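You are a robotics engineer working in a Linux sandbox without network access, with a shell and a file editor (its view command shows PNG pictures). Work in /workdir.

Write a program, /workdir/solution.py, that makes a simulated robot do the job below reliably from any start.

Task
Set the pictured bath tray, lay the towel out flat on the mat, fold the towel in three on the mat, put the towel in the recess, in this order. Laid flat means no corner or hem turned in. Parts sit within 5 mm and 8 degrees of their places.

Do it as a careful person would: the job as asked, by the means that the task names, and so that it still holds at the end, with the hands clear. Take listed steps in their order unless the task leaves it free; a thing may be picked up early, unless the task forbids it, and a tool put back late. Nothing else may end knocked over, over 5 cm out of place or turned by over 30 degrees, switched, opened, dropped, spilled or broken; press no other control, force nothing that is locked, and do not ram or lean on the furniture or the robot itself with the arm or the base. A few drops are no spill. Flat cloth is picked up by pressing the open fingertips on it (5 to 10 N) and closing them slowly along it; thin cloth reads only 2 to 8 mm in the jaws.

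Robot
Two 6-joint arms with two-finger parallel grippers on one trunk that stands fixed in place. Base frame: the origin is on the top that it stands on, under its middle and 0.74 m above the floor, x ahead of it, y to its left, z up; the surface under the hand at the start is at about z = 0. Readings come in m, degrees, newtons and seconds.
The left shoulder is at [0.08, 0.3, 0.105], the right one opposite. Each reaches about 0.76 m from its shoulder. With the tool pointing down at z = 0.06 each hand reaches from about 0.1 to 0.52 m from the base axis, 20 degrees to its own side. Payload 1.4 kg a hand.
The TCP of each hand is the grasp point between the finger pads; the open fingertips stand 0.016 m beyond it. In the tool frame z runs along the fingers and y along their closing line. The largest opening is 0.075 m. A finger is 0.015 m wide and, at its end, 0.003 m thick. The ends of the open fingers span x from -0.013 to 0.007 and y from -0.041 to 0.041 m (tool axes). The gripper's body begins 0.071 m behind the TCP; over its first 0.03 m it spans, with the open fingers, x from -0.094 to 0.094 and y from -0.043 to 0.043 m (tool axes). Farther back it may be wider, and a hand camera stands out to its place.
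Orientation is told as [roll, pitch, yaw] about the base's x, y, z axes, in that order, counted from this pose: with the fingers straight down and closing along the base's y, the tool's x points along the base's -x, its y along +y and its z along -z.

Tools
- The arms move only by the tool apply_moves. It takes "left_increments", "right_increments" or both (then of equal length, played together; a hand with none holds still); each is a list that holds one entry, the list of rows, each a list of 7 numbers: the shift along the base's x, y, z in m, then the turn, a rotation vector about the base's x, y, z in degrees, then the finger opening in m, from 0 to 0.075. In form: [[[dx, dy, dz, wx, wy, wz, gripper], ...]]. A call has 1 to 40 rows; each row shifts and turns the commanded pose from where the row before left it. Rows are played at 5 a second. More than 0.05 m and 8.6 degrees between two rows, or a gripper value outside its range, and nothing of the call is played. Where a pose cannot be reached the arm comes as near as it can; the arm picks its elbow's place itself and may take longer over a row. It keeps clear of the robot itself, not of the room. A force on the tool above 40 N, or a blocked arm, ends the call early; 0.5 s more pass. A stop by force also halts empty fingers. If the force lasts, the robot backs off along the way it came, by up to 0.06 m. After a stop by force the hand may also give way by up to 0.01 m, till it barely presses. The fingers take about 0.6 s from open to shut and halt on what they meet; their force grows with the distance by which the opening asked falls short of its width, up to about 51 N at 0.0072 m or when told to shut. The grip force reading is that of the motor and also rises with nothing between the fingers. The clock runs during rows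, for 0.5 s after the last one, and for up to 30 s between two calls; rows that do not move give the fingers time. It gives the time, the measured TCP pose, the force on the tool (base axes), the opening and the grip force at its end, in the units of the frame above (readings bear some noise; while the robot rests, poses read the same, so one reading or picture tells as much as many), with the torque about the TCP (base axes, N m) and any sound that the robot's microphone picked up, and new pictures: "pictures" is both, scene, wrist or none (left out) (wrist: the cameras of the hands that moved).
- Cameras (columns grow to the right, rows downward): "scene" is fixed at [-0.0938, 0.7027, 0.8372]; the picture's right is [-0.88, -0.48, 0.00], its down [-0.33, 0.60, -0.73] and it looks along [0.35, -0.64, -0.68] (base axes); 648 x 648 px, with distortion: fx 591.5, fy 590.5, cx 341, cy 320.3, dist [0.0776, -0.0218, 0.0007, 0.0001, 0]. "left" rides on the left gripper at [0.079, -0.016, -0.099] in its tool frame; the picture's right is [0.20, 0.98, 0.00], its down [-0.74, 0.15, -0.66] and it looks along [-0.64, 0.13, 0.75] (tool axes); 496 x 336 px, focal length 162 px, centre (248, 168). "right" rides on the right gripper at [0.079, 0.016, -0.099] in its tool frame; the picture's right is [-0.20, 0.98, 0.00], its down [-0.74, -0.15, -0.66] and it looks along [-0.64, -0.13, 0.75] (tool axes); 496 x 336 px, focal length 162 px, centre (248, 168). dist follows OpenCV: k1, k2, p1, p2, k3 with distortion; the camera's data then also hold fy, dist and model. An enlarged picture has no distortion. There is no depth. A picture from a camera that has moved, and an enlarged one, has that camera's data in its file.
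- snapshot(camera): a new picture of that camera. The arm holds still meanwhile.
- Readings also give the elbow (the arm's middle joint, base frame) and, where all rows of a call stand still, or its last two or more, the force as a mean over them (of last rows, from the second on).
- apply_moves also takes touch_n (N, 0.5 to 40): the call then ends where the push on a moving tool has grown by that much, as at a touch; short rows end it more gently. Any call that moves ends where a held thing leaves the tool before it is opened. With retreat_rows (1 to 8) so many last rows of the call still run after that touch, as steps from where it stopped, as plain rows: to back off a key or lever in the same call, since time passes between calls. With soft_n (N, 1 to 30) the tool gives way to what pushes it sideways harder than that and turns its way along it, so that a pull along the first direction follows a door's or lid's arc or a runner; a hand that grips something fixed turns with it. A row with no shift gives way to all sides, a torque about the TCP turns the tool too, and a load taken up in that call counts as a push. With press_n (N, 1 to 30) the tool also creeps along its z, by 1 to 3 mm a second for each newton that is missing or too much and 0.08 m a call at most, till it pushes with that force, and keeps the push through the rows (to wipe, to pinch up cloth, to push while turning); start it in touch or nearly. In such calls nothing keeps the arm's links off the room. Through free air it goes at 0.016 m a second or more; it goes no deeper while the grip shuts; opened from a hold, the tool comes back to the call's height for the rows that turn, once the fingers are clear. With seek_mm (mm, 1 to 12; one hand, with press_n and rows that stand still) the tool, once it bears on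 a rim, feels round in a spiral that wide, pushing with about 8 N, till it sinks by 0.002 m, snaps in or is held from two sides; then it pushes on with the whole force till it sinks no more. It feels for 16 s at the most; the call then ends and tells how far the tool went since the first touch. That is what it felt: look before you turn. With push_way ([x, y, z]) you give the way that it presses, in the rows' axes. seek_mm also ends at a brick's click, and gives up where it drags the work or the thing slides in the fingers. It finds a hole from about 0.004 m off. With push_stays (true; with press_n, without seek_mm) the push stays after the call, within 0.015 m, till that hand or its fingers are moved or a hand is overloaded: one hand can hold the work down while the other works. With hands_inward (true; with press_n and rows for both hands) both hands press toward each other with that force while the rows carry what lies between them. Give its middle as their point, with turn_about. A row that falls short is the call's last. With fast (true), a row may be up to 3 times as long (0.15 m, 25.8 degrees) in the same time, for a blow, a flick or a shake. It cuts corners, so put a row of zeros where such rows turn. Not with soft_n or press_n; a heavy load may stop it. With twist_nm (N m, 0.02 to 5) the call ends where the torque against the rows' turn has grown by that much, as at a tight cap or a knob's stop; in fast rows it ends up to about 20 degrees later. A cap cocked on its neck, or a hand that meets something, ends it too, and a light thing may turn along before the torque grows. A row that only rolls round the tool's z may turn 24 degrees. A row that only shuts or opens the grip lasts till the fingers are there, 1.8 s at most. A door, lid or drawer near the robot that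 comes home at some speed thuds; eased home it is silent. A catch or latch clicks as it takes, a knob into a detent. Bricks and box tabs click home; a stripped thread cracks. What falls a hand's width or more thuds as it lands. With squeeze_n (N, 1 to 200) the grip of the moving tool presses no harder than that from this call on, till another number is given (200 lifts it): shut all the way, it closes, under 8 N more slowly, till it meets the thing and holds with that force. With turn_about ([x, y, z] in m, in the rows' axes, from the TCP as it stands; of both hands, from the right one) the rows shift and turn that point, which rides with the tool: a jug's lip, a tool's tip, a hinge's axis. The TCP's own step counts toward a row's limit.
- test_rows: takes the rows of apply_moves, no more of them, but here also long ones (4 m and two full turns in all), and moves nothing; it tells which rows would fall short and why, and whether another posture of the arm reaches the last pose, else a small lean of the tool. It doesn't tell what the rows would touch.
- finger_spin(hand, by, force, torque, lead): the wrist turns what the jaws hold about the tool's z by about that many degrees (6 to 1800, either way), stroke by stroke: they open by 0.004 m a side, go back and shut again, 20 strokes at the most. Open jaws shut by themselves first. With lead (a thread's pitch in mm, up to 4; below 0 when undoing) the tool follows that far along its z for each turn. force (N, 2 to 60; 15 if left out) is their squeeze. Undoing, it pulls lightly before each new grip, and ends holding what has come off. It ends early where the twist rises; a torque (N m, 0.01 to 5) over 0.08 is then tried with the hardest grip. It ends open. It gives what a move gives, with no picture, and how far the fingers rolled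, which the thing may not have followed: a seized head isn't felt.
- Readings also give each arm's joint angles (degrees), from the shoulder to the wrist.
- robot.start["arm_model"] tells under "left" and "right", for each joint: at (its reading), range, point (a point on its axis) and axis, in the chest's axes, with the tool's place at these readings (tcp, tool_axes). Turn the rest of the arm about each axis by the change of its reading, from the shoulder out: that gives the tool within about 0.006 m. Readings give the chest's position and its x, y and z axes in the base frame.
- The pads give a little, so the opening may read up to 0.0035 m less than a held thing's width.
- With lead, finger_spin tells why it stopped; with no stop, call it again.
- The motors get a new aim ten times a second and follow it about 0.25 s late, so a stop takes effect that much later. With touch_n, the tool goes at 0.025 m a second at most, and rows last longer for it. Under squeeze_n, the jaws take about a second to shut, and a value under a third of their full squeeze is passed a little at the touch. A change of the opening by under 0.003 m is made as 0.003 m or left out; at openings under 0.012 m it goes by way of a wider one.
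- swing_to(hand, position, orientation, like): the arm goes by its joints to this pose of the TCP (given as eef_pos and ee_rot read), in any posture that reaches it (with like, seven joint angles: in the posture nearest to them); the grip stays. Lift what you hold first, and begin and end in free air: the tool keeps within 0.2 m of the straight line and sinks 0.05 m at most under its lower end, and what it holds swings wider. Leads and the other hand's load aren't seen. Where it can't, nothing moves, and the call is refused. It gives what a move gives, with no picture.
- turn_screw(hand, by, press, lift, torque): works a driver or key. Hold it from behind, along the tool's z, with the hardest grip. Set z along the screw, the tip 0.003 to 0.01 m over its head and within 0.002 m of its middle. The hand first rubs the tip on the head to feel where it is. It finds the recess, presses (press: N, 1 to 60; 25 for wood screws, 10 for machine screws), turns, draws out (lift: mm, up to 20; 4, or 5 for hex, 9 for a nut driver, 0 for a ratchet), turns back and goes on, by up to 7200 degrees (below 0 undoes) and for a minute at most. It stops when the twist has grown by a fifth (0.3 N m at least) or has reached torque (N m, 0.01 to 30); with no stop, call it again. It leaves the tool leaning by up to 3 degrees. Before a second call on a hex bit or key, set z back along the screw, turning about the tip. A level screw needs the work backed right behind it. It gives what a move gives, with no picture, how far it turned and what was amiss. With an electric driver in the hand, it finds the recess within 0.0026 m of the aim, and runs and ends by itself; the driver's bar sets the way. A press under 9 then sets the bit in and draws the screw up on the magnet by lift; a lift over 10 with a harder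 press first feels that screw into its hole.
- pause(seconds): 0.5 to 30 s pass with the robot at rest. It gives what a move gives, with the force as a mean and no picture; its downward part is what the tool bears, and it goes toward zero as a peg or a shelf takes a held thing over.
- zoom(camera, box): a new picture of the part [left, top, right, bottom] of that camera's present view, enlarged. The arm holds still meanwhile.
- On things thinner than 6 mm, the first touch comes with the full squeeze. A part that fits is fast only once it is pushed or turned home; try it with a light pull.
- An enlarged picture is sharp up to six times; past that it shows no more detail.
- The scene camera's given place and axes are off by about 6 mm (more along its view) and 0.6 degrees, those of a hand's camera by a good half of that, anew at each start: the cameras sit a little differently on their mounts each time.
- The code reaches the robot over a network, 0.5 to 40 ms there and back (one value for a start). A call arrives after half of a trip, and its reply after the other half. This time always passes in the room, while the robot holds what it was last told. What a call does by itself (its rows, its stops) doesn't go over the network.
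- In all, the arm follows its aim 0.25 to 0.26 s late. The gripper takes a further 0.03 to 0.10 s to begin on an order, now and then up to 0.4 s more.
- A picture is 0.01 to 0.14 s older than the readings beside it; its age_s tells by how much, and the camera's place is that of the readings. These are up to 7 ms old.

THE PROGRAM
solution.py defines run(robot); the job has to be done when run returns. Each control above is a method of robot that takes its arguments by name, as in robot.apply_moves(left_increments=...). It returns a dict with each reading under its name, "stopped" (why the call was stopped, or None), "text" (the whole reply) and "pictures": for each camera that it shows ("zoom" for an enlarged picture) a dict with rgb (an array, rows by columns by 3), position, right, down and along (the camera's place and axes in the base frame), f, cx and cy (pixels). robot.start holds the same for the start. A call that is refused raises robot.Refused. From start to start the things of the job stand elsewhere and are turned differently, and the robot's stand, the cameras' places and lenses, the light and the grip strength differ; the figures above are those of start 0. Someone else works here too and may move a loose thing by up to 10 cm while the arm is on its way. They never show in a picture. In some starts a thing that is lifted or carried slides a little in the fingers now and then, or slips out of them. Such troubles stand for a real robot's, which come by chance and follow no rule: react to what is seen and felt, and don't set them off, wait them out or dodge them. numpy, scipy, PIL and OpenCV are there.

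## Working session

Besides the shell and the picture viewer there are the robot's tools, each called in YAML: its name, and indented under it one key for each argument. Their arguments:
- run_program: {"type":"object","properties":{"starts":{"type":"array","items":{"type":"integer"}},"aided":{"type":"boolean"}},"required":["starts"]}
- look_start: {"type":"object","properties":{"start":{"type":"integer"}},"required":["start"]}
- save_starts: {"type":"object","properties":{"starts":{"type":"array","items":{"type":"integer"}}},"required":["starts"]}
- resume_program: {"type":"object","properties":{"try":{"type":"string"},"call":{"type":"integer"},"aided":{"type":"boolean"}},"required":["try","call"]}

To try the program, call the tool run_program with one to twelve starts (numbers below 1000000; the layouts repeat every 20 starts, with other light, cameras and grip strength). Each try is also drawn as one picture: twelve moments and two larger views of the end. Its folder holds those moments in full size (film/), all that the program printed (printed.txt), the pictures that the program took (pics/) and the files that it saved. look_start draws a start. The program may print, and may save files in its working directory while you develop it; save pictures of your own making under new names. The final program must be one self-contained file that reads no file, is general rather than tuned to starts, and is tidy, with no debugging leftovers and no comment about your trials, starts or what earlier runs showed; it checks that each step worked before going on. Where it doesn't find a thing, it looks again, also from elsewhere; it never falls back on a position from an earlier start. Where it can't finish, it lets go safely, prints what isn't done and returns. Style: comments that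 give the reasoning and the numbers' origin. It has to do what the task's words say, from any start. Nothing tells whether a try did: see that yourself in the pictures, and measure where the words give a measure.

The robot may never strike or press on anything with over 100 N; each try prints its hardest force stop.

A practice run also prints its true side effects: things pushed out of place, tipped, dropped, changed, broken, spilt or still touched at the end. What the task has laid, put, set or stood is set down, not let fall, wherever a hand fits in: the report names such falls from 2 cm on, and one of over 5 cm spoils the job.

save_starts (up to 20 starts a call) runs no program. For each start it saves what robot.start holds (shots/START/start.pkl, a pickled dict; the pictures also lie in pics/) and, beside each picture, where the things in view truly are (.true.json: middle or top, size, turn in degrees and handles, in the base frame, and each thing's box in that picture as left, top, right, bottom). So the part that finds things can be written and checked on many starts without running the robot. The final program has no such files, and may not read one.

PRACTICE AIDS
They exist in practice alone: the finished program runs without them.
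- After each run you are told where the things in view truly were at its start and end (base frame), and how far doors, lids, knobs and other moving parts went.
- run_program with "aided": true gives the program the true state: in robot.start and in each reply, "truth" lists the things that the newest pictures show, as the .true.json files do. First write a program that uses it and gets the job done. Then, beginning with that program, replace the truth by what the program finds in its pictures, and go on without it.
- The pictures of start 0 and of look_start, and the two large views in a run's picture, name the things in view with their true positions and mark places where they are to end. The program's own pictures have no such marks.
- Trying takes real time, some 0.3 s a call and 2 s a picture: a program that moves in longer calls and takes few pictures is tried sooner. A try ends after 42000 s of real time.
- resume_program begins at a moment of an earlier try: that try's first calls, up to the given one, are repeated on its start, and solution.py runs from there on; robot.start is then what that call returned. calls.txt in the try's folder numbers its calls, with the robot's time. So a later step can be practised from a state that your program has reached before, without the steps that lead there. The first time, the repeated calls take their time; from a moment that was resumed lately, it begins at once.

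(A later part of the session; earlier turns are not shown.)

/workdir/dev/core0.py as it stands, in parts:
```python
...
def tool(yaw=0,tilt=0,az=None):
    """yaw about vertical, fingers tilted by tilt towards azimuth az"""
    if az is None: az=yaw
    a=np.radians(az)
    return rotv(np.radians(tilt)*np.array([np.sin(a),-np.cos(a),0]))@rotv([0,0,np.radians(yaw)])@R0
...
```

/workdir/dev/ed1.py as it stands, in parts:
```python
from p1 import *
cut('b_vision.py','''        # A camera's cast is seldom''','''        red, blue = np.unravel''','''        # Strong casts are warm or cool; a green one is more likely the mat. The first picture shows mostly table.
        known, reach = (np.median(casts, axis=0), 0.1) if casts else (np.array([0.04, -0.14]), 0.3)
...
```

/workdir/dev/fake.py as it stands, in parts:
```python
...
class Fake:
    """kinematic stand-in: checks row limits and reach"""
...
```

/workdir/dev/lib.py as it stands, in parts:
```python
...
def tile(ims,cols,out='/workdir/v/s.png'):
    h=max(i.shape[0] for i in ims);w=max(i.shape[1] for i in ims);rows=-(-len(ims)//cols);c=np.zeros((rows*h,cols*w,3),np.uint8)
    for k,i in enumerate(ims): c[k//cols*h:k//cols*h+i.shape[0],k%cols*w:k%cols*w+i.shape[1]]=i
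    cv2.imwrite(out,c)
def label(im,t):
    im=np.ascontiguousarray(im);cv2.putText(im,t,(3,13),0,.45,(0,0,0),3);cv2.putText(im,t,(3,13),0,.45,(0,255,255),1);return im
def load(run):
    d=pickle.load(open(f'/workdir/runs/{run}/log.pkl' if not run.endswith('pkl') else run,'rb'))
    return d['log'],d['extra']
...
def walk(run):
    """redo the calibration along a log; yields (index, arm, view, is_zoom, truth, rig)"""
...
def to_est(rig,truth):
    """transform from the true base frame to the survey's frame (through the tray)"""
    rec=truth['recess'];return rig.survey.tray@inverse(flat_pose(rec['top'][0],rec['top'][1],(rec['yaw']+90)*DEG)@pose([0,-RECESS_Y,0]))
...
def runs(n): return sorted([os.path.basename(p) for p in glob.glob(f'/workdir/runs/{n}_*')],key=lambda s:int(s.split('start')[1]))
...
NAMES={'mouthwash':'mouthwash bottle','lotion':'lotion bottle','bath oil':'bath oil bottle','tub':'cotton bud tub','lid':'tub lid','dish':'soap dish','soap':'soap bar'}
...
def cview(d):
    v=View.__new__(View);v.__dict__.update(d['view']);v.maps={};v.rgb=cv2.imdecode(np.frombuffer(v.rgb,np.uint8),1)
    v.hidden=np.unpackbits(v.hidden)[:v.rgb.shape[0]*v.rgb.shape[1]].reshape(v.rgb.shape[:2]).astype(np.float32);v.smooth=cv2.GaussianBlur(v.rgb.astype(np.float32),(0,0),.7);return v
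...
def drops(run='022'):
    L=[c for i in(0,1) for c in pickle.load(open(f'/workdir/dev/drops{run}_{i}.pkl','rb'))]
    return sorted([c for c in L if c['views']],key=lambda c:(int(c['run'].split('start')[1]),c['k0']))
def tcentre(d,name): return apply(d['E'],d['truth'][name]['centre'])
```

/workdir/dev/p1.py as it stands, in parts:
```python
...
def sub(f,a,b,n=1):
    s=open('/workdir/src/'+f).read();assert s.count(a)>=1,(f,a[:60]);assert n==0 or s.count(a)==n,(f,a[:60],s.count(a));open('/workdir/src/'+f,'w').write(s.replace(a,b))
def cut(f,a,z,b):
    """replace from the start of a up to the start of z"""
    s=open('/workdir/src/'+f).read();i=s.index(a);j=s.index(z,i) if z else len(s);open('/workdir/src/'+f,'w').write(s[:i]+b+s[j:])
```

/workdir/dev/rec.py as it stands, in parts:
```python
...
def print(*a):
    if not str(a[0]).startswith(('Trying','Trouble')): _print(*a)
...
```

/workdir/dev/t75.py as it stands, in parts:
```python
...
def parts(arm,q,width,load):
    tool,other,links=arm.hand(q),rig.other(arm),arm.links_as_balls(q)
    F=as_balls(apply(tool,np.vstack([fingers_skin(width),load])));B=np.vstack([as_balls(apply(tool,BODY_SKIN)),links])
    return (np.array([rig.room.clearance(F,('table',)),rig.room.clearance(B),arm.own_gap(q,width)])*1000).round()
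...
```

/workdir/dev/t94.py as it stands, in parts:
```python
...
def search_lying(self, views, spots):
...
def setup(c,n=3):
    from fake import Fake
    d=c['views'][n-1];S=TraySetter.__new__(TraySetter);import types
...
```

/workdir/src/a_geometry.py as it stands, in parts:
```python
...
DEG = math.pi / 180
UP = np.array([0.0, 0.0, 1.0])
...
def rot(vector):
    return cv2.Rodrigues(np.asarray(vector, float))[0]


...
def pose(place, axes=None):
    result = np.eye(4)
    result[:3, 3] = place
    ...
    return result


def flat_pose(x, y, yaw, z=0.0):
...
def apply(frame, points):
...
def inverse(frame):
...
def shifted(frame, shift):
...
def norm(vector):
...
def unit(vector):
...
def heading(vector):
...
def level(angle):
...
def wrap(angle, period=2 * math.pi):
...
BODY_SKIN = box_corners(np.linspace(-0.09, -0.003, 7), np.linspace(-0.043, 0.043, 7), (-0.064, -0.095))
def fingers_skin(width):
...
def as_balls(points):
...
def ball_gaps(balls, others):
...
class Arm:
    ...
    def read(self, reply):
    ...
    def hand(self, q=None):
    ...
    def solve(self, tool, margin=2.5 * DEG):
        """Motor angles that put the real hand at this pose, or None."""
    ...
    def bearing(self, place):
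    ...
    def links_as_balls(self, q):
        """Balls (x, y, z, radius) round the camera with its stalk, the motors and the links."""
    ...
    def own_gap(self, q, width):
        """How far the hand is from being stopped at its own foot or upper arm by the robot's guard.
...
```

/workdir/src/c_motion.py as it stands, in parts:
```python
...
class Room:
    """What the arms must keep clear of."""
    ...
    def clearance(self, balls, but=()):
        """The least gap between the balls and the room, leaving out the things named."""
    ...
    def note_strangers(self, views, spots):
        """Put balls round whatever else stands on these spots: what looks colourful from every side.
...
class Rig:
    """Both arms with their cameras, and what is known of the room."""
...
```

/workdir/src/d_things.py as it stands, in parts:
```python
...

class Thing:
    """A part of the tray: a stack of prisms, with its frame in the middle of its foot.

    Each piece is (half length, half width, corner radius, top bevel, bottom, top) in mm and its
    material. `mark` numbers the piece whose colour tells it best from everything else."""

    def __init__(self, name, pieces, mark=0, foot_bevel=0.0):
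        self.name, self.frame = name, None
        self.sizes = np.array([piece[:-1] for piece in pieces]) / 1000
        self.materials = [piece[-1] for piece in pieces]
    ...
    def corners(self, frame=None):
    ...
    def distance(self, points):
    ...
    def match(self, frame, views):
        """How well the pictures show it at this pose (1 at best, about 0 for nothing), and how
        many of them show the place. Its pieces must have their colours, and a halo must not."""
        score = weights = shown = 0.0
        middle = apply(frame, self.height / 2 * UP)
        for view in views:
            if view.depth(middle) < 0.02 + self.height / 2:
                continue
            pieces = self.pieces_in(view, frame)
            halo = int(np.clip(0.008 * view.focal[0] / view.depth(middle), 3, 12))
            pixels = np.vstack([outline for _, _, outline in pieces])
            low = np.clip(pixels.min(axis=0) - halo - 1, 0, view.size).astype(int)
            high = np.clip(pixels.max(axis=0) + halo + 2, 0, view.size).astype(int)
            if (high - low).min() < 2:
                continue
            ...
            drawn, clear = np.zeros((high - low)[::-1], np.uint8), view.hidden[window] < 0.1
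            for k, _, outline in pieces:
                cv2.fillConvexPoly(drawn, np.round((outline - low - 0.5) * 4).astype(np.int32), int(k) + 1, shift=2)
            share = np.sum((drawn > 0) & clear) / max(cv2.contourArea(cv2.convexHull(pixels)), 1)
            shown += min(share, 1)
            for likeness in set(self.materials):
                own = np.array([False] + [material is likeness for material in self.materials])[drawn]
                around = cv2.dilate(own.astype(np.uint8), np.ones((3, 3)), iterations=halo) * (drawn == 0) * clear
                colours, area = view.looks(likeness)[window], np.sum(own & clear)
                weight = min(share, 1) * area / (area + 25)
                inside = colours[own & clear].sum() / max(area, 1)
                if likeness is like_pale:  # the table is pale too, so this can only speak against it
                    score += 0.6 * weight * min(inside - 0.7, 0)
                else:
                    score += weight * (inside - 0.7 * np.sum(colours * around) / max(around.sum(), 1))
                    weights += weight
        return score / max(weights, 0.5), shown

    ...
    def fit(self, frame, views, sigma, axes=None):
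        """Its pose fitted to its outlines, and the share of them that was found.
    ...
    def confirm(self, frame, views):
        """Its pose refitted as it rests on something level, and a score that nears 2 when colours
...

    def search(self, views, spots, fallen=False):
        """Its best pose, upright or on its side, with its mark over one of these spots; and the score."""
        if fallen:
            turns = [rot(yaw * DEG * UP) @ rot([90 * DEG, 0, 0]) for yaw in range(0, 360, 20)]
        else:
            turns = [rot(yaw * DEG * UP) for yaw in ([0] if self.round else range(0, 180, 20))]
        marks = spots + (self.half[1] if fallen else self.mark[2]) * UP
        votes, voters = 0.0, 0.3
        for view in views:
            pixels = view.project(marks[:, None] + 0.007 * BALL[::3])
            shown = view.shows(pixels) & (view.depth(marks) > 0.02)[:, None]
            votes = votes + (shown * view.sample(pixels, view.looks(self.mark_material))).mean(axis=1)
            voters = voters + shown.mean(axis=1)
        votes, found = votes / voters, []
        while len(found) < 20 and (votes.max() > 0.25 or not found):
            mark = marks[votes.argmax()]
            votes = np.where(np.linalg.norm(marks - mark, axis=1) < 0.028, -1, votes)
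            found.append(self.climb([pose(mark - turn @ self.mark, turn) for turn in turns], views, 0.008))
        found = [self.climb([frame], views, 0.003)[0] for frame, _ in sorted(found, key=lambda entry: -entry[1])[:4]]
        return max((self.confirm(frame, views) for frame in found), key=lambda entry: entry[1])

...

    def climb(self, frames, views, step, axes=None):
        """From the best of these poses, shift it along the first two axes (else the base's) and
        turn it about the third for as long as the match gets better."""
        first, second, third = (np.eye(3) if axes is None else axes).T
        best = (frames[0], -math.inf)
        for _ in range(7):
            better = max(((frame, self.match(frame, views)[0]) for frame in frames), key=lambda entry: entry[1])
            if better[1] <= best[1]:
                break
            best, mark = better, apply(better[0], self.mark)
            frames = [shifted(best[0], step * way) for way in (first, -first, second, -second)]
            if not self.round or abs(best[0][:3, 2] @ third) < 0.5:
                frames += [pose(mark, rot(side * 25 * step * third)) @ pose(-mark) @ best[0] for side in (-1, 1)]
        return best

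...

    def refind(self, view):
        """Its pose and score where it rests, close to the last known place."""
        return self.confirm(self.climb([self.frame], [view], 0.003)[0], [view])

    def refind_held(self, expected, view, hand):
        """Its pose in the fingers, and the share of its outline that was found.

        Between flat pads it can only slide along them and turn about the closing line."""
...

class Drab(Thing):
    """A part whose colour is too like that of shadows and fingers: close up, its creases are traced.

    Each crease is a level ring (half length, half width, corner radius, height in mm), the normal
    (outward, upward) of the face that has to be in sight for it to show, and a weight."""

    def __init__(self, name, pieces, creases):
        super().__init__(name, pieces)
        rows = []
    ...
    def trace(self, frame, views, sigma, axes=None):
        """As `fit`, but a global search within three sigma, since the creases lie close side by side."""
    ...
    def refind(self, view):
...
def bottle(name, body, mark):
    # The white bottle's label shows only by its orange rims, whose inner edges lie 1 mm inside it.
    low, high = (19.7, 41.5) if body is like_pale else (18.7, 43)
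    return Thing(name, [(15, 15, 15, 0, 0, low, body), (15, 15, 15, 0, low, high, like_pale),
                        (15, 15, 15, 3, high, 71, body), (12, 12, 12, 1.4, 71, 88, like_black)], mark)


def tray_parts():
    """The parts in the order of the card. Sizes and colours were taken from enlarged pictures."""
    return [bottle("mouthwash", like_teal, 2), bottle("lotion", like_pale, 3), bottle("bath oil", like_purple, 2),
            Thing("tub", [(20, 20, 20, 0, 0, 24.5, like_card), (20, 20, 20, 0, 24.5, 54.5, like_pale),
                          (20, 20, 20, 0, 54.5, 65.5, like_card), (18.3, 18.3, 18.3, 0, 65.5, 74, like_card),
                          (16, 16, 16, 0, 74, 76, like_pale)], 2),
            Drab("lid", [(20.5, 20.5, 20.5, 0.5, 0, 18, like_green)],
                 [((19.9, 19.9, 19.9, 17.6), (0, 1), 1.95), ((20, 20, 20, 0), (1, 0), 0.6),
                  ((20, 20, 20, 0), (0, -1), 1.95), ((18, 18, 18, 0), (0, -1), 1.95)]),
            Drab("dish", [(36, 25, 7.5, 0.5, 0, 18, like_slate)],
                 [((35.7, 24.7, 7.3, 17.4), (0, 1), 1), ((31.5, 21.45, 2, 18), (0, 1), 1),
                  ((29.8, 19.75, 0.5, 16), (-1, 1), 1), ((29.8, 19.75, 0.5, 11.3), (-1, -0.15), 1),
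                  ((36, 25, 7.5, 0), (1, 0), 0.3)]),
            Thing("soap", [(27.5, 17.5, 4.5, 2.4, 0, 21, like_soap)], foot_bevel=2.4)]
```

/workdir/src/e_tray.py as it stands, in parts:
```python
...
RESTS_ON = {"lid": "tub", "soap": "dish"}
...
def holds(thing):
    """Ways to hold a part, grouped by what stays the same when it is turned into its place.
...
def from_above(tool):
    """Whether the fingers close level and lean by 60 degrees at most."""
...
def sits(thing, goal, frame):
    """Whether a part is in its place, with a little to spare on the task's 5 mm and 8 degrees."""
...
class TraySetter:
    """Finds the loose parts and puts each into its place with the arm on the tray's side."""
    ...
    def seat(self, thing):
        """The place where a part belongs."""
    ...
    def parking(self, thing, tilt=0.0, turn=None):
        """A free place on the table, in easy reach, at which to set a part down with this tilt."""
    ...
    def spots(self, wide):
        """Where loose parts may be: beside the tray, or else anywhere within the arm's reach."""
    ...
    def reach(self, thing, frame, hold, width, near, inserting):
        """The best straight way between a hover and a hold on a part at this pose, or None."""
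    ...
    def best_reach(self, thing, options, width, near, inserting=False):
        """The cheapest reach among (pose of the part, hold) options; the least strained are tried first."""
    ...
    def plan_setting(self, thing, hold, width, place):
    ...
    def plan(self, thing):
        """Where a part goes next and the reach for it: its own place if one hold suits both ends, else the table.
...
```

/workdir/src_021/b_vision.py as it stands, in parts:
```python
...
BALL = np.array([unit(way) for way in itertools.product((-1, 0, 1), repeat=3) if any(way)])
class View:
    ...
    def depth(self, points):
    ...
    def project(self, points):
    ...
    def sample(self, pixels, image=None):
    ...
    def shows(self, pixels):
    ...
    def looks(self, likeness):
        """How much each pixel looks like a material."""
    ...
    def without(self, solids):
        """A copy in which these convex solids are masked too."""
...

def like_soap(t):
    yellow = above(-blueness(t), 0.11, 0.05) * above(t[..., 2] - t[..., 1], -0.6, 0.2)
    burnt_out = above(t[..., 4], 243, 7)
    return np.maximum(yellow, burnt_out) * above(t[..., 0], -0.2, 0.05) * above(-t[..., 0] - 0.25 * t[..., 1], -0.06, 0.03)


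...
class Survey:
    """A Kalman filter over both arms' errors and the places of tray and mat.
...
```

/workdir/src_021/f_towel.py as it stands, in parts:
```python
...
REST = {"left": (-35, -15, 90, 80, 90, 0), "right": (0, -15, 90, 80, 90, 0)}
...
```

```bash
cd /workdir/dev; cat > t95.py <<'E'
# replay the planning for the drop cases
from fake import *
import t94
def scene(c,O,i):
    d=c['views'][2];rig=Rig(Fake(int(open(f"/workdir/runs/{c['run']}/notes.txt").readline().split()[-1])));rig.survey=Survey(rig.arms,d['places'][:3],d['places'][3:]);rig.room=Room(rig.survey)
    rig.left.q=np.radians(REST['left']);rig.right.error=d['error'];rig.right.q=d['q'];S=TraySetter(rig);th=S.parts[c['name']]
    for o in S.parts.values():
        t=d['truth'][o.name];f=d['E']@flat_pose(*t['centre'][:2],t['yaw']*DEG,t['centre'][2]-o.height/2)
        if o is th: o.frame=O.get(i,f)
        elif t['tilt']>8: continue
        else: o.frame=f
        rig.room.things[o.name]=o
        if o is not th and (o.name not in RESTS_ON or RESTS_ON[o.name] in S.placed) and sits(o,S.seat(o).frame,f): S.placed.append(o.name)
    rig.room.note_strangers([cview(x) for x in c['views'][:3]],S.spots(True));return rig,S,th
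def chain(S,th,n=5):
    out=[]
    for step in range(n):
        try: place,reach=S.plan(th)
        except Trouble as e: out.append('OUT');break
        hold=inverse(th.frame)@reach.tool;st=S.plan_setting(th,hold,reach.width,place)
        out.append('%s/%d c%.1f lean %d>%s'%(place.support,math.acos(min(1,place.frame[2,2]))/DEG,reach.cost,math.asin(-reach.tool[2,0])/DEG,st and int(math.asin(-st.tool[2,0])/DEG)))
        if place.support!='table' or st is None: break
        g=st.tool@inverse(hold);th.frame=g;tilt=math.acos(np.clip(g[2,2],-1,1));ax=unit(np.cross(UP,g[:3,2]))
        g=pose(th.middle,rot(ax*(th.face-tilt)))@shifted(g,-th.middle);g[2,3]-=th.corners(g)[:,2].min();th.frame=g
    return ' | '.join(out)
if __name__=='__main__':
  D=drops();O=pickle.load(open('oracle022.pkl','rb'))
  for i,c in list(enumerate(D))[int(sys.argv[1])::int(sys.argv[2])]:
    if c['name']=='lid' and i not in O or c['name']=='soap': continue
    rig,S,th=scene(c,O,i)
    if c['name'] in RESTS_ON: S.placed.append(RESTS_ON[c['name']])
    t=time.process_time();s=rig.room.strangers
    print(i,th.name[:5],round(math.acos(min(1,th.frame[2,2]))/DEG),(th.middle*1000).round(),'ax %d'%(wrap(heading(th.frame[:3,2])-S.arm.bearing(th.middle))/DEG),'str %d'%(1000*min((th.distance(s[:,:3])-s[:,3]).min(),.1) if len(s) else 100),chain(S,th),'%.0fs'%(time.process_time()-t),flush=True)
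E
python3 - <<'E'
from t94 import *
D=drops();O=pickle.load(open('oracle022.pkl','rb'));c=D[42];th=tray_parts()[1];V=[cview(d) for d in c['views'][:3]];sp=setup(c).spots(True);p=tcentre(c['views'][2],th.name)
F=[th.fit(f,V,[.003]*3+[6*DEG]*3) for f,w in search_lying(th,V,sp[np.linalg.norm(sp[:,:2]-p[:2],axis=1)<.1])];O[42]=max(F,key=lambda e:e[1])[0];pickle.dump(O,open('oracle022.pkl','wb'))
E
python3 t95.py 0 2 > o0 2>&1 & python3 t95.py 1 2 > o1 2>&1; wait; sort -n o0 o1
```

```text
0 mouth 0 [ 406. -423.   44.] ax 19 str 100 tray/0 c0.0 lean 14>14 3s
1 lotio 90 [ 391. -458.   15.] ax 166 str 100 tray/0 c1.9 lean 34>-55 1s
2 bath  90 [ 346. -312.   38.] ax 116 str 100 tray/0 c0.4 lean -40>49 2s
3 tub 89 [ 418. -445.   21.] ax 108 str 100 table/13 c1.8 lean -19>56 | tray/0 c0.0 lean 7>6 19s
4 dish 0 [ 239. -361.   33.] ax 18 str 100 tray/0 c0.4 lean 0>0 1s
6 mouth 90 [ 353. -406.   14.] ax 160 str 94 table/90 c0.9 lean 6>5 | tray/0 c0.0 lean 33>-55 122s
7 lotio 90 [ 630. -451.   15.] ax 0 str 100 table/90 c0.0 lean 35>35 | tray/0 c0.5 lean -33>56 85s
8 bath  92 [ 286. -330.   16.] ax -173 str 100 OUT 3s
9 tub 88 [ 641. -542.   21.] ax 72 str 100 OUT 0s
10 mouth 75 [ 408. -395.   26.] ax 133 str 4 OUT 2s
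11 lotio 0 [ 534. -455.   44.] ax 18 str 68 tray/0 c0.3 lean 21>21 2s
12 bath  64 [ 329. -378.   31.] ax 102 str 39 tray/0 c2.0 lean 35>-28 3s
13 dish 0 [ 553. -541.    9.] ax 26 str 44 table/0 c0.1 lean 28>28 | tray/0 c0.0 lean 0>0 4s
15 mouth 90 [ 452. -425.   15.] ax 27 str 100 OUT 2s
16 lotio 92 [ 396. -306.   40.] ax 158 str 67 tray/0 c0.1 lean 35>-56 1s
17 bath  92 [ 380. -447.   15.] ax -16 str 19 OUT 2s
18 tub 91 [ 280. -322.   44.] ax 103 str 60 tray/0 c0.3 lean -41>49 2s
19 dish 0 [ 218. -338.   33.] ax 13 str 95 tray/0 c0.1 lean 0>0 0s
21 mouth 93 [ 513. -291.   39.] ax 100 str 100 tray/0 c1.3 lean -37>56 1s
22 lotio 92 [ 407. -408.   16.] ax 125 str 100 OUT 5s
23 bath  92 [ 287. -410.   16.] ax 120 str 100 OUT 4s
24 tub 98 [ 363. -437.   34.] ax -144 str 100 tray/0 c0.4 lean 41>-56 1s
25 mouth 90 [ 444. -405.   15.] ax 27 str 100 table/90 c1.1 lean 0>0 | tray/0 c0.3 lean -33>55 51s
26 lotio 0 [ 491. -559.   44.] ax 31 str 29 tray/0 c0.0 lean 28>27 1s
27 bath  90 [ 357. -403.   15.] ax 59 str 100 OUT 3s
28 tub 0 [ 300. -500.   38.] ax 39 str 39 tray/0 c0.1 lean 0>0 0s
30 dish 21 [ 192. -387.   20.] ax -81 str 94 OUT 3s
31 mouth 90 [ 420. -508.   16.] ax -24 str 47 table/90 c0.6 lean 7>7 | tray/0 c0.6 lean 33>-56 97s
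32 lotio 90 [ 509. -505.   15.] ax -154 str 20 tray/0 c0.9 lean 40>-49 1s
33 bath  91 [ 276. -499.   15.] ax -101 str 55 tray/0 c1.5 lean -34>56 2s
34 dish 27 [ 266. -377.   25.] ax -88 str 100 OUT 0s
35 mouth 0 [ 420. -388.   44.] ax 13 str 100 tray/0 c0.5 lean 14>14 6s
36 lotio 92 [ 449. -293.   39.] ax 76 str 100 OUT 2s
37 bath  91 [ 557. -455.   16.] ax 160 str 100 tray/0 c1.6 lean 34>-56 1s
38 tub 0 [ 331. -384.   38.] ax 17 str 100 OUT 23s
39 dish 0 [ 250. -409.    9.] ax 29 str 100 tray/0 c1.6 lean 7>7 1s
41 mouth 90 [ 509. -327.   39.] ax 41 str 100 OUT 1s
42 lotio 83 [ 432. -398.   33.] ax 111 str 100 tray/0 c0.3 lean -26>56 1s
43 bath  90 [ 302. -450.   15.] ax 70 str 100 table/9 c1.1 lean -26>54 | tray/0 c0.0 lean 6>7 3s
44 tub 0 [ 545. -467.   38.] ax 18 str 100 tray/0 c0.1 lean 28>28 1s
45 lid 180 [ 332. -436.    7.] ax -6 str 100 table/101 c0.4 lean 40>-37 | table/33 c1.3 lean -5>50 | tub/0 c0.0 lean 14>14 23s
46 mouth 90 [ 440. -377.   15.] ax -161 str 100 OUT 2s
47 lotio 91 [ 432. -296.   16.] ax -1 str 36 OUT 1s
48 bath  90 [ 402. -226.   38.] ax 86 str 81 tray/0 c0.4 lean -40>48 1s
49 tub 47 [ 335. -283.   40.] ax 79 str 76 OUT 5s
50 dish 19 [ 248. -294.   26.] ax 158 str 100 OUT 0s
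51 mouth 89 [ 424. -500.   15.] ax 5 str 67 OUT 1s
52 lotio 91 [ 420. -330.   39.] ax 49 str 83 table/90 c1.3 lean -13>-14 | tray/0 c0.2 lean 33>-55 66s
53 dish 0 [ 318. -435.    9.] ax 27 str 49 tray/0 c0.2 lean 0>0 0s
54 mouth 92 [ 474. -383.   16.] ax 9 str 100 OUT 2s
55 lotio 0 [ 459. -336.   68.] ax 5 str 19 tray/0 c0.6 lean -14>-14 9s
56 bath  91 [ 310. -423.   15.] ax -163 str 65 tray/0 c0.9 lean 35>-55 1s
57 tub 0 [ 345. -386.   38.] ax 16 str 53 tray/0 c1.2 lean 7>7 17s
59 dish 0 [ 207. -412.    9.] ax 37 str 100 tray/0 c0.9 lean -7>-7 2s
```

```bash
cd /workdir/dev; cat > t96.py <<'E'
from t95 import *
D=drops();O=pickle.load(open('oracle022.pkl','rb'))
def why(rig,arm,q,opening,th):
    R=rig.room;tool=arm.hand(q);F=as_balls(apply(tool,fingers_skin(opening)));B=np.vstack([as_balls(apply(tool,BODY_SKIN)),arm.links_as_balls(q)]);out={}
    T=R.things;s=R.strangers;A=np.vstack([F,B])
    for n,o in T.items():
        for nm,X in (('f',F),('b',B)):
            if o is not th or nm=='b': out[n[:4]+nm]=(o.distance(X[:,:3])-X[:,3]).min()
    R.things={};R.strangers=np.zeros((0,4));out['card/wall']=R.clearance(A,('table','tray'));out['tray']=R.clearance(A,('table',));out['table']=(B[:,2]-B[:,3]).min();R.things=T;R.strangers=s
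    if len(s): out['str']=ball_gaps(A,s).min()
    out['own']=arm.own_gap(q,opening);k=min(out,key=out.get);return out[k],k
for i in map(int,sys.argv[1:]):
    rig,S,th=scene(D[i],O,i);arm=S.arm;res={}
    for (tilt,width,_),g in holds(th).items():
        for h in g:
            tool=th.frame@h
            if not from_above(tool): continue
            q=arm.solve(tool,4*DEG);lean=round(math.asin(-tool[2,0])/DEG/14)*14
            if q is None: continue
            r=why(rig,arm,q,min(width+.018,.075),th)
            if lean not in res or r>res[lean]: res[lean]=r
    print(i,th.name[:5],' '.join('%d:%d %s'%(k,v[0]*1000,v[1]) for k,v in sorted(res.items())))
E
python3 t96.py 8 9 10 15 17 22 23 27 30 34 36 38 41 46 47 49 50 51 54
```

```text
8 bath  -28:-7 tray -14:-7 tray 0:-6 tray 14:-6 tray 28:-7 tray 42:-16 own 56:-15 tray
9 tub 
10 mouth -28:6 str -14:6 str 0:6 str 14:-4 str 28:-9 str 42:-8 str 56:-22 tray
15 mouth -14:-35 card/wall 0:-11 bathf 14:-11 bathf 28:-9 bathf 42:-4 bathf 56:-8 dishb
17 bath  -14:-2 lidf 0:-1 lidf 14:-1 lidf 28:-2 lidf 42:-2 lidf 56:-25 tray
22 lotio -56:-23 tray -42:-18 tray -28:0 dishf -14:-1 dishf 0:0 dishf 14:0 dishf 28:0 dishf 42:-2 dishf 56:-23 tray
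23 bath  -56:-23 tray -42:-19 tray -28:-1 dishf -14:-1 dishf 0:-3 dishf 14:-1 dishf 28:-1 dishf 42:-4 dishf 56:-24 tray
27 bath  -56:-13 tubb -42:6 soapf -28:19 soapf -14:19 tray 0:19 tray 14:14 tray 28:18 tray 42:19 tray 56:8 table
30 dish -56:-4 table -42:2 soapf -28:2 soapf -14:1 soapf 0:2 soapf 14:2 soapf 28:3 soapf 42:-2 tubb
34 dish 
36 lotio -56:-30 tubb -42:-5 tray -28:-1 moutf -14:-3 moutf 0:-4 moutf 14:-4 moutf 28:-4 moutf 42:-2 moutf 56:-1 moutf
38 tub -56:4 dishf -42:12 tray -28:13 tray -14:11 tray 0:15 tray 14:13 tray 28:15 tray 42:9 tray 56:7 tray
41 mouth 0:-10 card/wall 14:6 tray 28:6 tray 42:5 tray 56:4 tray
46 mouth -14:1 tubf 0:1 tubf 14:-6 bathf 28:-7 bathf 42:-5 bathf 56:-13 table
47 lotio -14:-21 card/wall 0:-12 bathf 14:-11 bathf 28:-13 bathf 42:-12 bathf 56:-13 bathf
49 tub -56:2 dishf -42:14 dishf -28:13 tray -14:11 tray 0:4 tray 14:11 tray 28:13 tray 42:15 tray 56:16 tray
50 dish 
51 mouth 0:-6 bathf 14:-7 bathf 28:-13 tubf 42:-15 tubf 56:-16 tubf
54 mouth -14:-32 card/wall 0:-6 tray 14:-6 tray 28:-6 tray 42:-6 tray 56:-15 tray
```

```bash
cd /workdir; for s in 41 45 48 49 50 51; do echo == $s; grep -v "stock" runs/022_start$s/notes.txt | grep -B3 -E "stopped|cut short" | cut -c1-190 | head -24; done
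```

```text
== 41
[77 190s] CUT [('right', "row 4: the arm would meet the robot's body; short by 0.005 m")]
[78 191s] CUT [('right', "row 1: the arm would meet the robot's body; short by 0.005 m")]
[79 192s] CUT [('right', "row 1: the arm would meet the robot's body; short by 0.005 m")]
[79 192s] TROUBLE a move was cut short
== 45
[75 173s] gripped 0.0292 0.03 err(-3,6,3) tilt 90/90
[78 174s] held False 0.87 at [   9.4 -555.3   55. ] moved [0.  1.3 3.5] err(-1,2,5) tilt 90/90
[78 174s] LOW 3.4s n 33 mean 42 max 54 gap ends 49 16 min 18
[79 184s] TROUBLE a move was stopped in row 27 (right hand): the held thing left the tool; the commanded pose is now the measured one
== 48
[530 1025s] FAILED the lid could not be put in its place
[532 1033s] pick plan dish 0.3 tilt 7 0.075 tray face 0 to 0
[535 1038s] last look True 2.22 err(0,-0,1) tilt 0/0 yaw 0
[541 1048s] TROUBLE a move was stopped in row 1 (right hand): the force on the tool passed its limit at 40 N (the readings are from after the stop); the commanded pose is now the measured on
== 49
[226 540s] FAILED the lid has no tub to go on
[228 542s] pick plan dish 0.0 tilt 0 0.075 tray face 0 to 0
[231 548s] last look True 1.79 err(1,-0,-1) tilt 0/0 yaw -1
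[235 554s] TROUBLE a move was stopped in row 3 (right hand): the force on the tool passed its limit at 44 N (the readings are from after the stop); the commanded pose is now the measured one
== 50
[135 305s] gripped 0.0291 0.03 err(1,1,0) tilt 90/90
[138 306s] held True 0.82 at [ 388.2 -361.5   69.3] moved [-1.4 -0.6 -1.1] err(1,0,-1) tilt 91/91
[138 306s] LOW 1.4s n 26 mean 44 max 55 gap ends 31 42 min 20
[139 311s] TROUBLE a move was stopped in row 9 (right hand): the held thing left the tool; the commanded pose is now the measured one
--
[333 939s] pick plan dish 0.8 tilt 21 0.034 table face 0 to 0
[336 948s] last look False 2.08 err(0,-1,3) tilt 0/0 yaw -0
[342 957s] gripped 0.0053 0.004 err(-1,-1,3) tilt 0/0 yaw -0
[343 959s] TROUBLE a move was stopped in row 4 (right hand): the held thing left the tool; the commanded pose is now the measured one
--
[351 971s] pick plan dish 1.2 tilt 21 0.034 table face 0 to 0
[354 986s] last look False 2.08 err(0,-1,3) tilt 0/0 yaw -0
[360 996s] gripped 0.0053 0.004 err(0,-1,3) tilt 0/0 yaw -0
[361 998s] TROUBLE a move was stopped in row 4 (right hand): the held thing left the tool; the commanded pose is now the measured one
== 51
[54 145s] pick plan lotion 0.2 tilt 49 0.06 tray face 0 to 0
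[57 151s] last look False 1.17 err(-0,1,1) tilt 0/0
[63 160s] gripped 0.0291 0.03 err(-0,-0,1) tilt 0/0
[64 161s] TROUBLE a move was stopped in row 4 (right hand): the held thing left the tool; the commanded pose is now the measured one
```

```bash
cd /workdir/dev; cat > t97.py <<'E'
from t95 import *
D=drops();O=pickle.load(open('oracle022.pkl','rb'))
for i in map(int,sys.argv[1:]):
    rig,S,th=scene(D[i],O,i);arm=S.arm
    near = ("table",) if th.corners()[:, 2].min() < 0.003 else ("table", "tray", "tub", "dish")
    pk=S.parking(th,th.face);print(i,th.name,S.placed,'park',pk.frame[:3,3],'near',near)
    for (tilt,width,_),g in holds(th).items():
        if tilt%2: continue
        p=S.best_reach(th,[(th.frame,h) for h in g],width,near)
        if p: 
            a=S.plan_setting(th,g[0],width,S.seat(th));b=S.plan_setting(th,g[0],width,pk)
            print('  ',tilt,'pick %.1f lean %d'%(p.cost,math.asin(-p.tool[2,0])/DEG),a and round(a.cost,1),b and round(b.cost,1))
E
python3 t97.py 27 38 41 49
```

```text
27 bath oil ['lotion'] park [ 0.136 -0.604  0.015] near ('table',)
38 tub ['mouthwash', 'bath oil'] park [ 0.202 -0.538  0.   ] near ('table',)
41 mouthwash [] park [ 0.143 -0.556  0.015] near ('table', 'tray', 'tub', 'dish')
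49 tub ['bath oil'] park [ 0.075 -0.56   0.02 ] near ('table',)
```

```bash
cd /workdir/dev; cp -r ../src ../src_022; python3 - <<'E'
from p1 import *
f='d_things.py'
sub(f,'''        middle = apply(frame, self.height / 2 * UP)
        for view in views:
            if view.depth(middle) < 0.02''','''        middle, lying = apply(frame, self.height / 2 * UP), abs(frame[2, 2]) < 0.8
        for view in views:
            if view.depth(middle) < 0.02''')
sub(f,'''                colours, area = view.looks(likeness)[window], np.sum(own & clear)
                weight = min(share, 1) * area / (area + 25)
                inside = colours[own & clear].sum() / max(area, 1)
                if likeness is like_pale:  # the table is pale too, so this can only speak against it
                    score += 0.6 * weight * min(inside - 0.7, 0)
                else:
                    score += weight * (inside - 0.7 * np.sum(colours * around) / max(around.sum(), 1))
                    weights += weight
''','''                colours, area = view.looks(lit_from_above(likeness) if lying else likeness)[window], np.sum(own & clear)
                weight = min(share, 1) * area / (area + 25)
                inside, outside = colours[own & clear].sum() / max(area, 1), np.sum(colours * around) / max(around.sum(), 1)
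                # The colour of what it rests on (the pale table, or the tray for a fallen part) can only speak against it.
                usual = outside if lying else float(likeness is like_pale)
                score += weight * ((1 - usual) * (inside - 0.7 * outside) + usual * 0.6 * min(inside - 0.7, 0))
                weights += weight * (1 - usual)
''')
cut(f,'    def search(self, views, spots, fallen=False):','    def climb(','''    def search(self, views, spots):
        """Its best upright pose on one of these spots, and the score."""
        turns = [rot(yaw * DEG * UP) for yaw in ([0] if self.round else range(0, 180, 20))]
        marks, votes, voters = spots + self.mark, 0.0, 0.3
        for view in views:
            pixels = view.project(marks[:, None] + 0.007 * BALL[::3])
            shown = view.shows(pixels) & (view.depth(marks) > 0.02)[:, None]
            votes = votes + (shown * view.sample(pixels, view.looks(self.mark_material))).mean(axis=1)
            voters = voters + shown.mean(axis=1)
        votes, found = votes / voters, []
        while len(found) < 20 and (votes.max() > 0.25 or not found):
            spot = spots[votes.argmax()]
            votes = np.where(np.linalg.norm(spots - spot, axis=1) < 0.028, -1, votes)
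            found.append(self.climb([pose(spot, turn) for turn in turns], views, 0.008))
        found = [self.climb([frame], views, 0.003)[0] for frame, _ in ranked(found)[:4]]
        return ranked(self.confirm(frame, views) for frame in found)[0]

    def tumbled(self, views, spots):
        """Rough poses in which it may lie on its side or lean on something; its colour gives the place."""
        upright = self.search(views, spots)[0]
        on_side = [rot(yaw * DEG * UP) @ rot([90 * DEG, 0, 0]) for yaw in range(0, 360, 20)]
        leaning = [rot(25 * DEG * level(way * DEG)) @ upright[:3, :3] for way in range(0, 360, 30)]
        frames = []
        for turns in (on_side, leaning):
            poses = [pose([*upright[:2, 3], z], turn) @ pose(-self.height / 2 * UP) for turn in turns for z in (0.02, 0.03, 0.042)]
            frames += [frame for frame, _ in ranked((frame, self.match(frame, views)[0]) for frame in poses)[:4]]
        return [self.climb([frame], views, 0.004)[0] for frame in frames]

    def search_fallen(self, views, spots):
        """Its likeliest poses other than upright, with their scores; best first, and no two alike."""
        frames = [self.fit(frame, views, [0.003] * 3 + [6 * DEG] * 3)[0] for frame in self.tumbled(views, spots)]
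        found = []
        for frame, score in ranked(self.confirm(frame, views) for frame in frames):
            if frame[2, 2] < math.cos(10 * DEG) and all(norm((frame - other)[:3, 2:] * [0.05, 1]) > 0.012 for other, _ in found):
                found.append((frame, score))
        return found

''')
sub(f,'''        return self.confirm(self.climb([self.frame], [view], 0.003)[0], [view])
''','''        return ranked(self.confirm(start, [view]) for start in (frame, self.climb([frame], [view], 0.003)[0]))[0]
''')
sub(f,'''    def refind(self, view):
        """Its pose and score where it rests, close to the last known place."""''','''    def refind(self, frame, view):
        """Its pose and score where it rests, close to this pose."""''')
sub(f,'''    def refind(self, view):
        sigma, flip = [0.004, 0.004, 0.001, 0.003, 0.003, 5 * DEG], pose(self.height * UP, np.diag([1.0, -1.0, -1.0]))
        top_shows = apply(inverse(self.frame), view.eye)[2] > self.height / 2
        start = self.frame if top_shows or not self.round else self.frame @ flip
        frame, share = max((self.trace(frame, [view], sigma) for frame in (start, self.climb([start], [view], 0.003)[0])),
                           key=lambda fit: fit[1])
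''','''    def refind(self, frame, view):
        lean = 0.003 if abs(frame[2, 2]) > 0.999 else 3 * DEG
        sigma, flip = [0.004, 0.004, 0.001, lean, lean, 5 * DEG], pose(self.height * UP, np.diag([1.0, -1.0, -1.0]))
        if self.round and apply(inverse(frame), view.eye)[2] < self.height / 2:
            frame = frame @ flip
        frame, share = ranked(self.trace(start, [view], sigma) for start in (frame, self.climb([frame], [view], 0.003)[0]))[0]
''')
sub(f,'''class Drab(Thing):''','''class Tall(Thing):
    """A round part with bands of colour along it, by which it is found however it has fallen."""

    def glance(self, views, middles, axes, step):
        """A quick `match` of many poses at once, from three lines along it and two beside it."""
        levels = np.arange(step / 2, self.height, step)
        axes, score, voters = axes / np.linalg.norm(axes, axis=1, keepdims=True), 0.0, 0.5 * len(levels)
        for view in views:
            side = np.cross(axes, middles - view.eye)
            side /= np.linalg.norm(side, axis=1, keepdims=True)
            lines = [[-1.35, 0], [-0.7, 0.7], [0, 1], [0.7, 0.7], [1.35, 0]] @ np.stack([side, np.cross(axes, side)], axis=1)
            for height, k in zip(levels, np.searchsorted(self.sizes[:, 5], levels)):
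                pixels = view.project((middles + (height - self.height / 2) * axes)[:, None] + self.sizes[k, 0] * lines)
                colours, light = (view.sample(pixels, view.looks(kind)) for kind in (lit_from_above(self.materials[k]), lightness))
                # White on the pale table shows only by a step in brightness, so the black cap counts double.
                contrast = np.minimum(abs(light[:, [0, 4]] - light[:, [1, 3]]) / 0.2, 1).mean(axis=1)
                worth = colours[:, 1:4].mean(axis=1) - 0.5 * colours[:, [0, 4]].mean(axis=1) + 0.3 * contrast
                shown = view.shows(pixels[:, 1:4]).all(axis=1) & (view.depth(middles) > 0.05)
                score, voters = score + shown * worth * (1 + (self.materials[k] is like_black)), voters + shown
        return score / voters

    def tumbled(self, views, spots):
        """The best level poses on a coarse grid, each refined in all directions by drawing poses round it."""
        middles = np.vstack([spots[::2] + (self.half[0] + z) * UP for z in (0.0, 0.015)])
        ways = np.array([level(yaw * DEG) for yaw in range(0, 360, 20)])
        scores = np.array([self.glance(views, middles, np.tile(way, (len(middles), 1)), 0.018) for way in ways])
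        frames, draws = [], np.random.default_rng(0).normal(size=(4, 300, 6)) * [0.005, 0.005, 0.007, 0.15, 0.15, 0.3]
        for _ in range(12):
            way, place = np.unravel_index(scores.argmax(), scores.shape)
            scores[np.ix_(ways @ ways[way] > 0.7, np.linalg.norm(middles - middles[place], axis=1) < 0.025)] = -1
            best = np.r_[middles[place], ways[way]]
            for spread, draw in zip((1, 1, 0.5, 0.25), draws):
                tries = best + spread * draw
                best = tries[np.argsort(-self.glance(views, tries[:, :3], tries[:, 3:], 0.005))[:8]].mean(axis=0)
            turn = rot(unit(np.cross(UP, best[3:])) * math.acos(unit(best[3:])[2]))
            frames.append(pose(best[:3], turn) @ pose(-self.height / 2 * UP))
        return frames


class Drab(Thing):''')
sub(f,'return Thing(name, [(15, 15, 15, 0, 0, low, body), (15, 15, 15, 0, low, high, like_pale),\n                        (15','return Tall(name, [(15, 15, 15, 0, 0, low, body), (15, 15, 15, 0, low, high, like_pale),\n                       (15')
sub(f,'''            Thing("tub", [(20, 20, 20, 0, 0, 24.5, like_card), (20, 20, 20, 0, 24.5, 54.5, like_pale),
                          (20, 20, 20, 0, 54.5, 65.5, like_card), (18.3, 18.3, 18.3, 0, 65.5, 74, like_card),
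                          (16,''','''            Tall("tub", [(20, 20, 20, 0, 0, 24.5, like_card), (20, 20, 20, 0, 24.5, 54.5, like_pale),
                         (20, 20, 20, 0, 54.5, 65.5, like_card), (18.3, 18.3, 18.3, 0, 65.5, 74, like_card),
                         (16,''')
sub(f,'''class Thing:
''','''def ranked(guesses):
    """(pose, score) pairs, the best first."""
    return sorted(guesses, key=lambda guess: -guess[1])


class Thing:
''')
sub('b_vision.py','''def like_soap(t):''','''def lit_from_above(likeness):
    """The likeness for the side of a part that has fallen over: card is then as light as the wood."""
    return like_wood if likeness is like_card else likeness


def like_soap(t):''')
E
cat > t98.py <<'E'
from t95 import *
D=drops();O=pickle.load(open('oracle022.pkl','rb'))
for i,c in list(enumerate(D))[int(sys.argv[1])::2]:
    rig,S,th=scene(c,O,i);others=[o for o in rig.room.things.values() if o is not th];V=[cview(d).without([o.corners() for o in others]) for d in c['views'][:3]]
    p=tcentre(c['views'][2],th.name);sp=S.spots(True);sp=sp[np.linalg.norm(sp[:,:2]-(p[:2]+[.05,0]),axis=1)<.2]
    for o in others: sp=sp[o.distance(sp)>.012]
    t=time.process_time();F=[th.search(V,sp)]+th.search_fallen(V,sp)[:3];t=time.process_time()-t
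    print(i,th.name[:5],c['views'][2]['truth'][th.name]['tilt'],'%.0fs'%t,*[' | %.2f %d/%d'%(w,1000*norm(apply(f,th.height/2*UP)-p),math.acos(np.clip(f[:3,2]@th.frame[:3,2],-1,1))/DEG) for f,w in F],flush=True)
E
python3 t98.py 0 > o0 2>&1 & python3 t98.py 1 > o1 2>&1; wait; sort -n o0 o1
```

```text
0 mouth 0 3s  | 1.11 1/0  | 0.68 33/109  | 0.45 14/87  | 0.40 39/90
1 lotio 90 4s  | 0.30 122/90  | 1.06 1/4  | 0.43 139/148  | 0.35 88/141
2 bath  90 4s  | 0.34 29/90  | 1.33 0/2  | 0.98 23/174  | 0.71 23/162
3 tub 90 4s  | 0.20 51/89  | 1.30 1/0  | 0.91 1/173  | 0.55 44/154
4 dish 0 3s  | 1.46 1/0  | 1.37 8/21  | 1.32 9/60  | 1.27 11/119
5 soap 180 2s  | 1.58 1/178  | 1.43 3/170  | 1.06 4/89  | 1.06 4/90
6 mouth 90 3s  | 0.33 31/90  | 1.12 2/0  | 0.68 21/157  | 0.57 26/171
7 lotio 90 3s  | 0.27 135/90  | 1.11 3/0  | 0.58 14/174  | 0.45 22/68
8 bath  90 3s  | 0.31 33/92  | 1.04 1/0  | 0.64 24/175  | 0.58 20/155
9 tub 90 2s  | 0.24 95/88  | 1.23 3/1  | 0.93 5/174  | 0.80 9/164
10 mouth 75 4s  | 0.38 20/75  | 1.28 1/0  | 0.77 24/178  | 0.57 16/66
11 lotio 0 2s  | 0.98 1/0  | 0.52 165/107  | 0.52 131/137  | 0.52 153/99
12 bath  64 3s  | 0.39 12/64  | 1.27 1/0  | 0.96 24/175  | 0.86 81/32
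13 dish 0 1s  | 1.74 1/0  | 1.56 3/11  | 1.55 2/13  | 1.24 15/107
14 soap 0 1s  | 1.63 1/0  | 1.64 1/15  | 1.53 4/25  | 1.53 1/35
15 mouth 90 2s  | 0.34 30/90  | 1.04 1/1  | 0.63 23/175  | 0.58 24/168
16 lotio 90 2s  | 0.37 202/92  | 1.09 0/1  | 0.90 16/178  | 0.47 115/159
17 bath  90 3s  | 0.35 32/92  | 1.15 1/0  | 0.97 144/161  | 0.73 144/20
18 tub 92 3s  | 0.42 258/91  | 1.17 3/4  | 0.93 5/176  | 0.70 148/36
19 dish 0 2s  | 1.28 1/0  | 1.28 6/21  | 1.17 3/15  | 0.91 15/92
20 soap 0 2s  | 0.65 216/0  | 0.90 216/91  | 0.90 216/88  | 0.89 211/24
21 mouth 90 3s  | 0.22 47/93  | 1.12 0/0  | 0.87 21/164  | 0.59 35/142
22 lotio 90 2s  | 0.32 171/92  | 0.47 41/70  | 0.45 69/104  | 0.41 88/71
23 bath  90 3s  | 0.36 53/92  | 1.24 1/1  | 0.79 22/170  | 0.58 36/107
24 tub 98 3s  | 0.57 254/97  | 0.34 59/37  | 0.29 70/142  | 0.26 214/167
25 mouth 90 3s  | 0.33 34/90  | 1.34 0/0  | 0.78 24/172  | 0.53 20/30
26 lotio 0 2s  | 1.00 1/0  | 0.53 92/111  | 0.51 130/119  | 0.46 97/81
27 bath  90 3s  | 0.37 32/89  | 1.32 0/1  | 0.76 23/169  | 0.65 34/90
28 tub 0 3s  | 1.20 1/0  | 0.71 125/79  | 0.61 120/91  | 0.56 148/126
29 lid 0 1s  | 1.73 0/0  | 1.64 1/16  | 1.55 2/28  | 1.36 2/102
30 dish 22 3s  | 1.11 16/20  | 1.33 2/4  | 1.06 7/101  | 1.03 6/73
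31 mouth 90 4s  | 0.37 33/90  | 1.27 1/0  | 0.75 18/162  | 0.59 172/108
32 lotio 90 2s  | 0.31 165/90  | 1.14 1/0  | 0.85 28/51  | 0.76 71/173
33 bath  90 4s  | 0.41 30/91  | 1.38 1/0  | 0.80 24/173  | 0.77 232/34
34 dish 26 2s  | 1.29 15/27  | 1.44 3/14  | 1.36 3/40  | 0.92 8/109
35 mouth 0 2s  | 1.07 1/0  | 0.68 31/118  | 0.44 15/81  | 0.40 36/73
36 lotio 90 2s  | 0.35 231/91  | 1.27 1/0  | 0.85 18/168  | 0.84 19/10
37 bath  90 2s  | 0.34 50/90  | 1.35 0/0  | 0.82 22/169  | 0.62 20/30
38 tub 0 4s  | 1.12 0/0  | 0.76 131/120  | 0.64 119/77  | 0.64 139/101
39 dish 0 3s  | 1.42 2/0  | 1.39 6/22  | 1.37 5/18  | 1.13 8/105
40 soap 0 1s  | 1.71 2/0  | 1.56 4/14  | 1.56 4/16  | 1.40 8/80
41 mouth 90 4s  | 0.35 32/90  | 1.37 1/0  | 0.97 18/160  | 0.83 28/173
42 lotio 81 2s  | 0.34 127/82  | 0.78 21/43  | 0.41 91/97  | 0.38 72/83
43 bath  90 4s  | 0.31 33/89  | 1.28 0/0  | 0.69 23/172  | 0.61 21/156
44 tub 0 3s  | 1.22 2/0  | 0.73 142/130  | 0.56 146/82  | 0.54 138/99
45 lid 180 1s  | 1.42 0/179  | 1.30 5/157  | 1.24 5/155  | 1.22 3/156
46 mouth 90 2s  | 0.29 36/90  | 1.16 0/1  | 0.67 23/174  | 0.62 14/85
47 lotio 90 3s  | 0.37 217/90  | 0.98 3/16  | 0.66 74/172  | 0.57 68/118
48 bath  90 3s  | 0.30 33/90  | 1.23 2/0  | 0.88 23/175  | 0.67 74/96
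49 tub 48 3s  | 0.46 225/47  | 1.24 0/3  | 1.06 3/178  | 0.59 28/117
50 dish 22 3s  | 0.92 16/19  | 1.13 3/99  | 1.12 3/81  | 0.97 8/14
51 mouth 90 2s  | 0.40 33/88  | 1.50 1/0  | 0.88 19/155  | 0.80 26/172
52 lotio 90 3s  | 0.43 179/91  | 1.21 1/1  | 0.94 17/173  | 0.61 178/56
53 dish 0 2s  | 1.47 0/0  | 1.44 1/29  | 1.39 2/20  | 1.38 2/22
54 mouth 90 3s  | 0.34 30/91  | 1.18 1/2  | 0.78 24/171  | 0.64 27/135
55 lotio 0 2s  | 0.47 153/0  | 0.69 4/101  | 0.62 255/89  | 0.61 74/115
56 bath  90 3s  | 0.36 31/91  | 1.18 1/0  | 0.80 169/172  | 0.68 23/174
57 tub 0 3s  | 0.82 0/0  | 0.40 196/58  | 0.39 181/104  | 0.38 203/87
58 lid 0 1s  | 1.63 1/0  | 1.57 3/12  | 1.50 2/32  | 1.36 5/84
59 dish 0 2s  | 1.49 0/0  | 1.37 2/22  | 1.35 2/30  | 1.28 2/26
60 soap 0 1s  | 1.63 0/0  | 1.65 4/26  | 1.56 2/18  | 1.53 3/31
```

```bash
cd /workdir/dev; cat > t99.py <<'E'
# cache last-look close-ups of run
from lib import *
import re
out=[]
for run in runs(sys.argv[1])[int(sys.argv[2])::2]:
    L=open(f'/workdir/runs/{run}/notes.txt').read().split('\n');nm=None;want={}
    for l in L:
        if 'pick plan' in l: nm=re.search(r'pick plan (\D+)',l)[1].strip()
        if re.search(r'\] last look',l): want[int(l[1:].split()[0])]=(nm,l)
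    for k,arm,v,zoom,truth,rig in walk(run):
        if k>max(want): break
        if zoom and k in want:
            nm,l=want[k];t=truth[NAMES[nm]];d=dict(v.__dict__);d['rgb']=cv2.imencode('.jpg',v.rgb,[1,97])[1].tobytes();d['hidden']=np.packbits(v.hidden>.1);d.pop('smooth');d['maps']={}
            out.append(dict(run=run,k=k,name=nm,line=l,view=d,centre=apply(to_est(rig,truth),t['centre']),tilt=t['tilt'],yaw=t['yaw']*DEG+heading(to_est(rig,truth)[:3,0])))
pickle.dump(out,open(f'last{sys.argv[1]}_{sys.argv[2]}.pkl','wb'));print(len(out))
E
python3 t99.py 022 0 > o0 2>&1 & python3 t99.py 022 1 > o1 2>&1; wait; cat o0 o1
cat > t100.py <<'E'
from lib import *
L=[d for i in(0,1) for d in pickle.load(open(f'last022_{i}.pkl','rb'))];ims=[]
for d in L:
    if d['name']=='dish' and d['tilt']>5:
        ims.append(label(cv2.resize(cview(d).rgb[...,::-1],(310,210)),d['run'][-2:]+' %d t%d '%(d['k'],d['tilt'])+d['line'].split()[5]))
tile(ims,5)
E
python3 t100.py
```

```text
75
75
```

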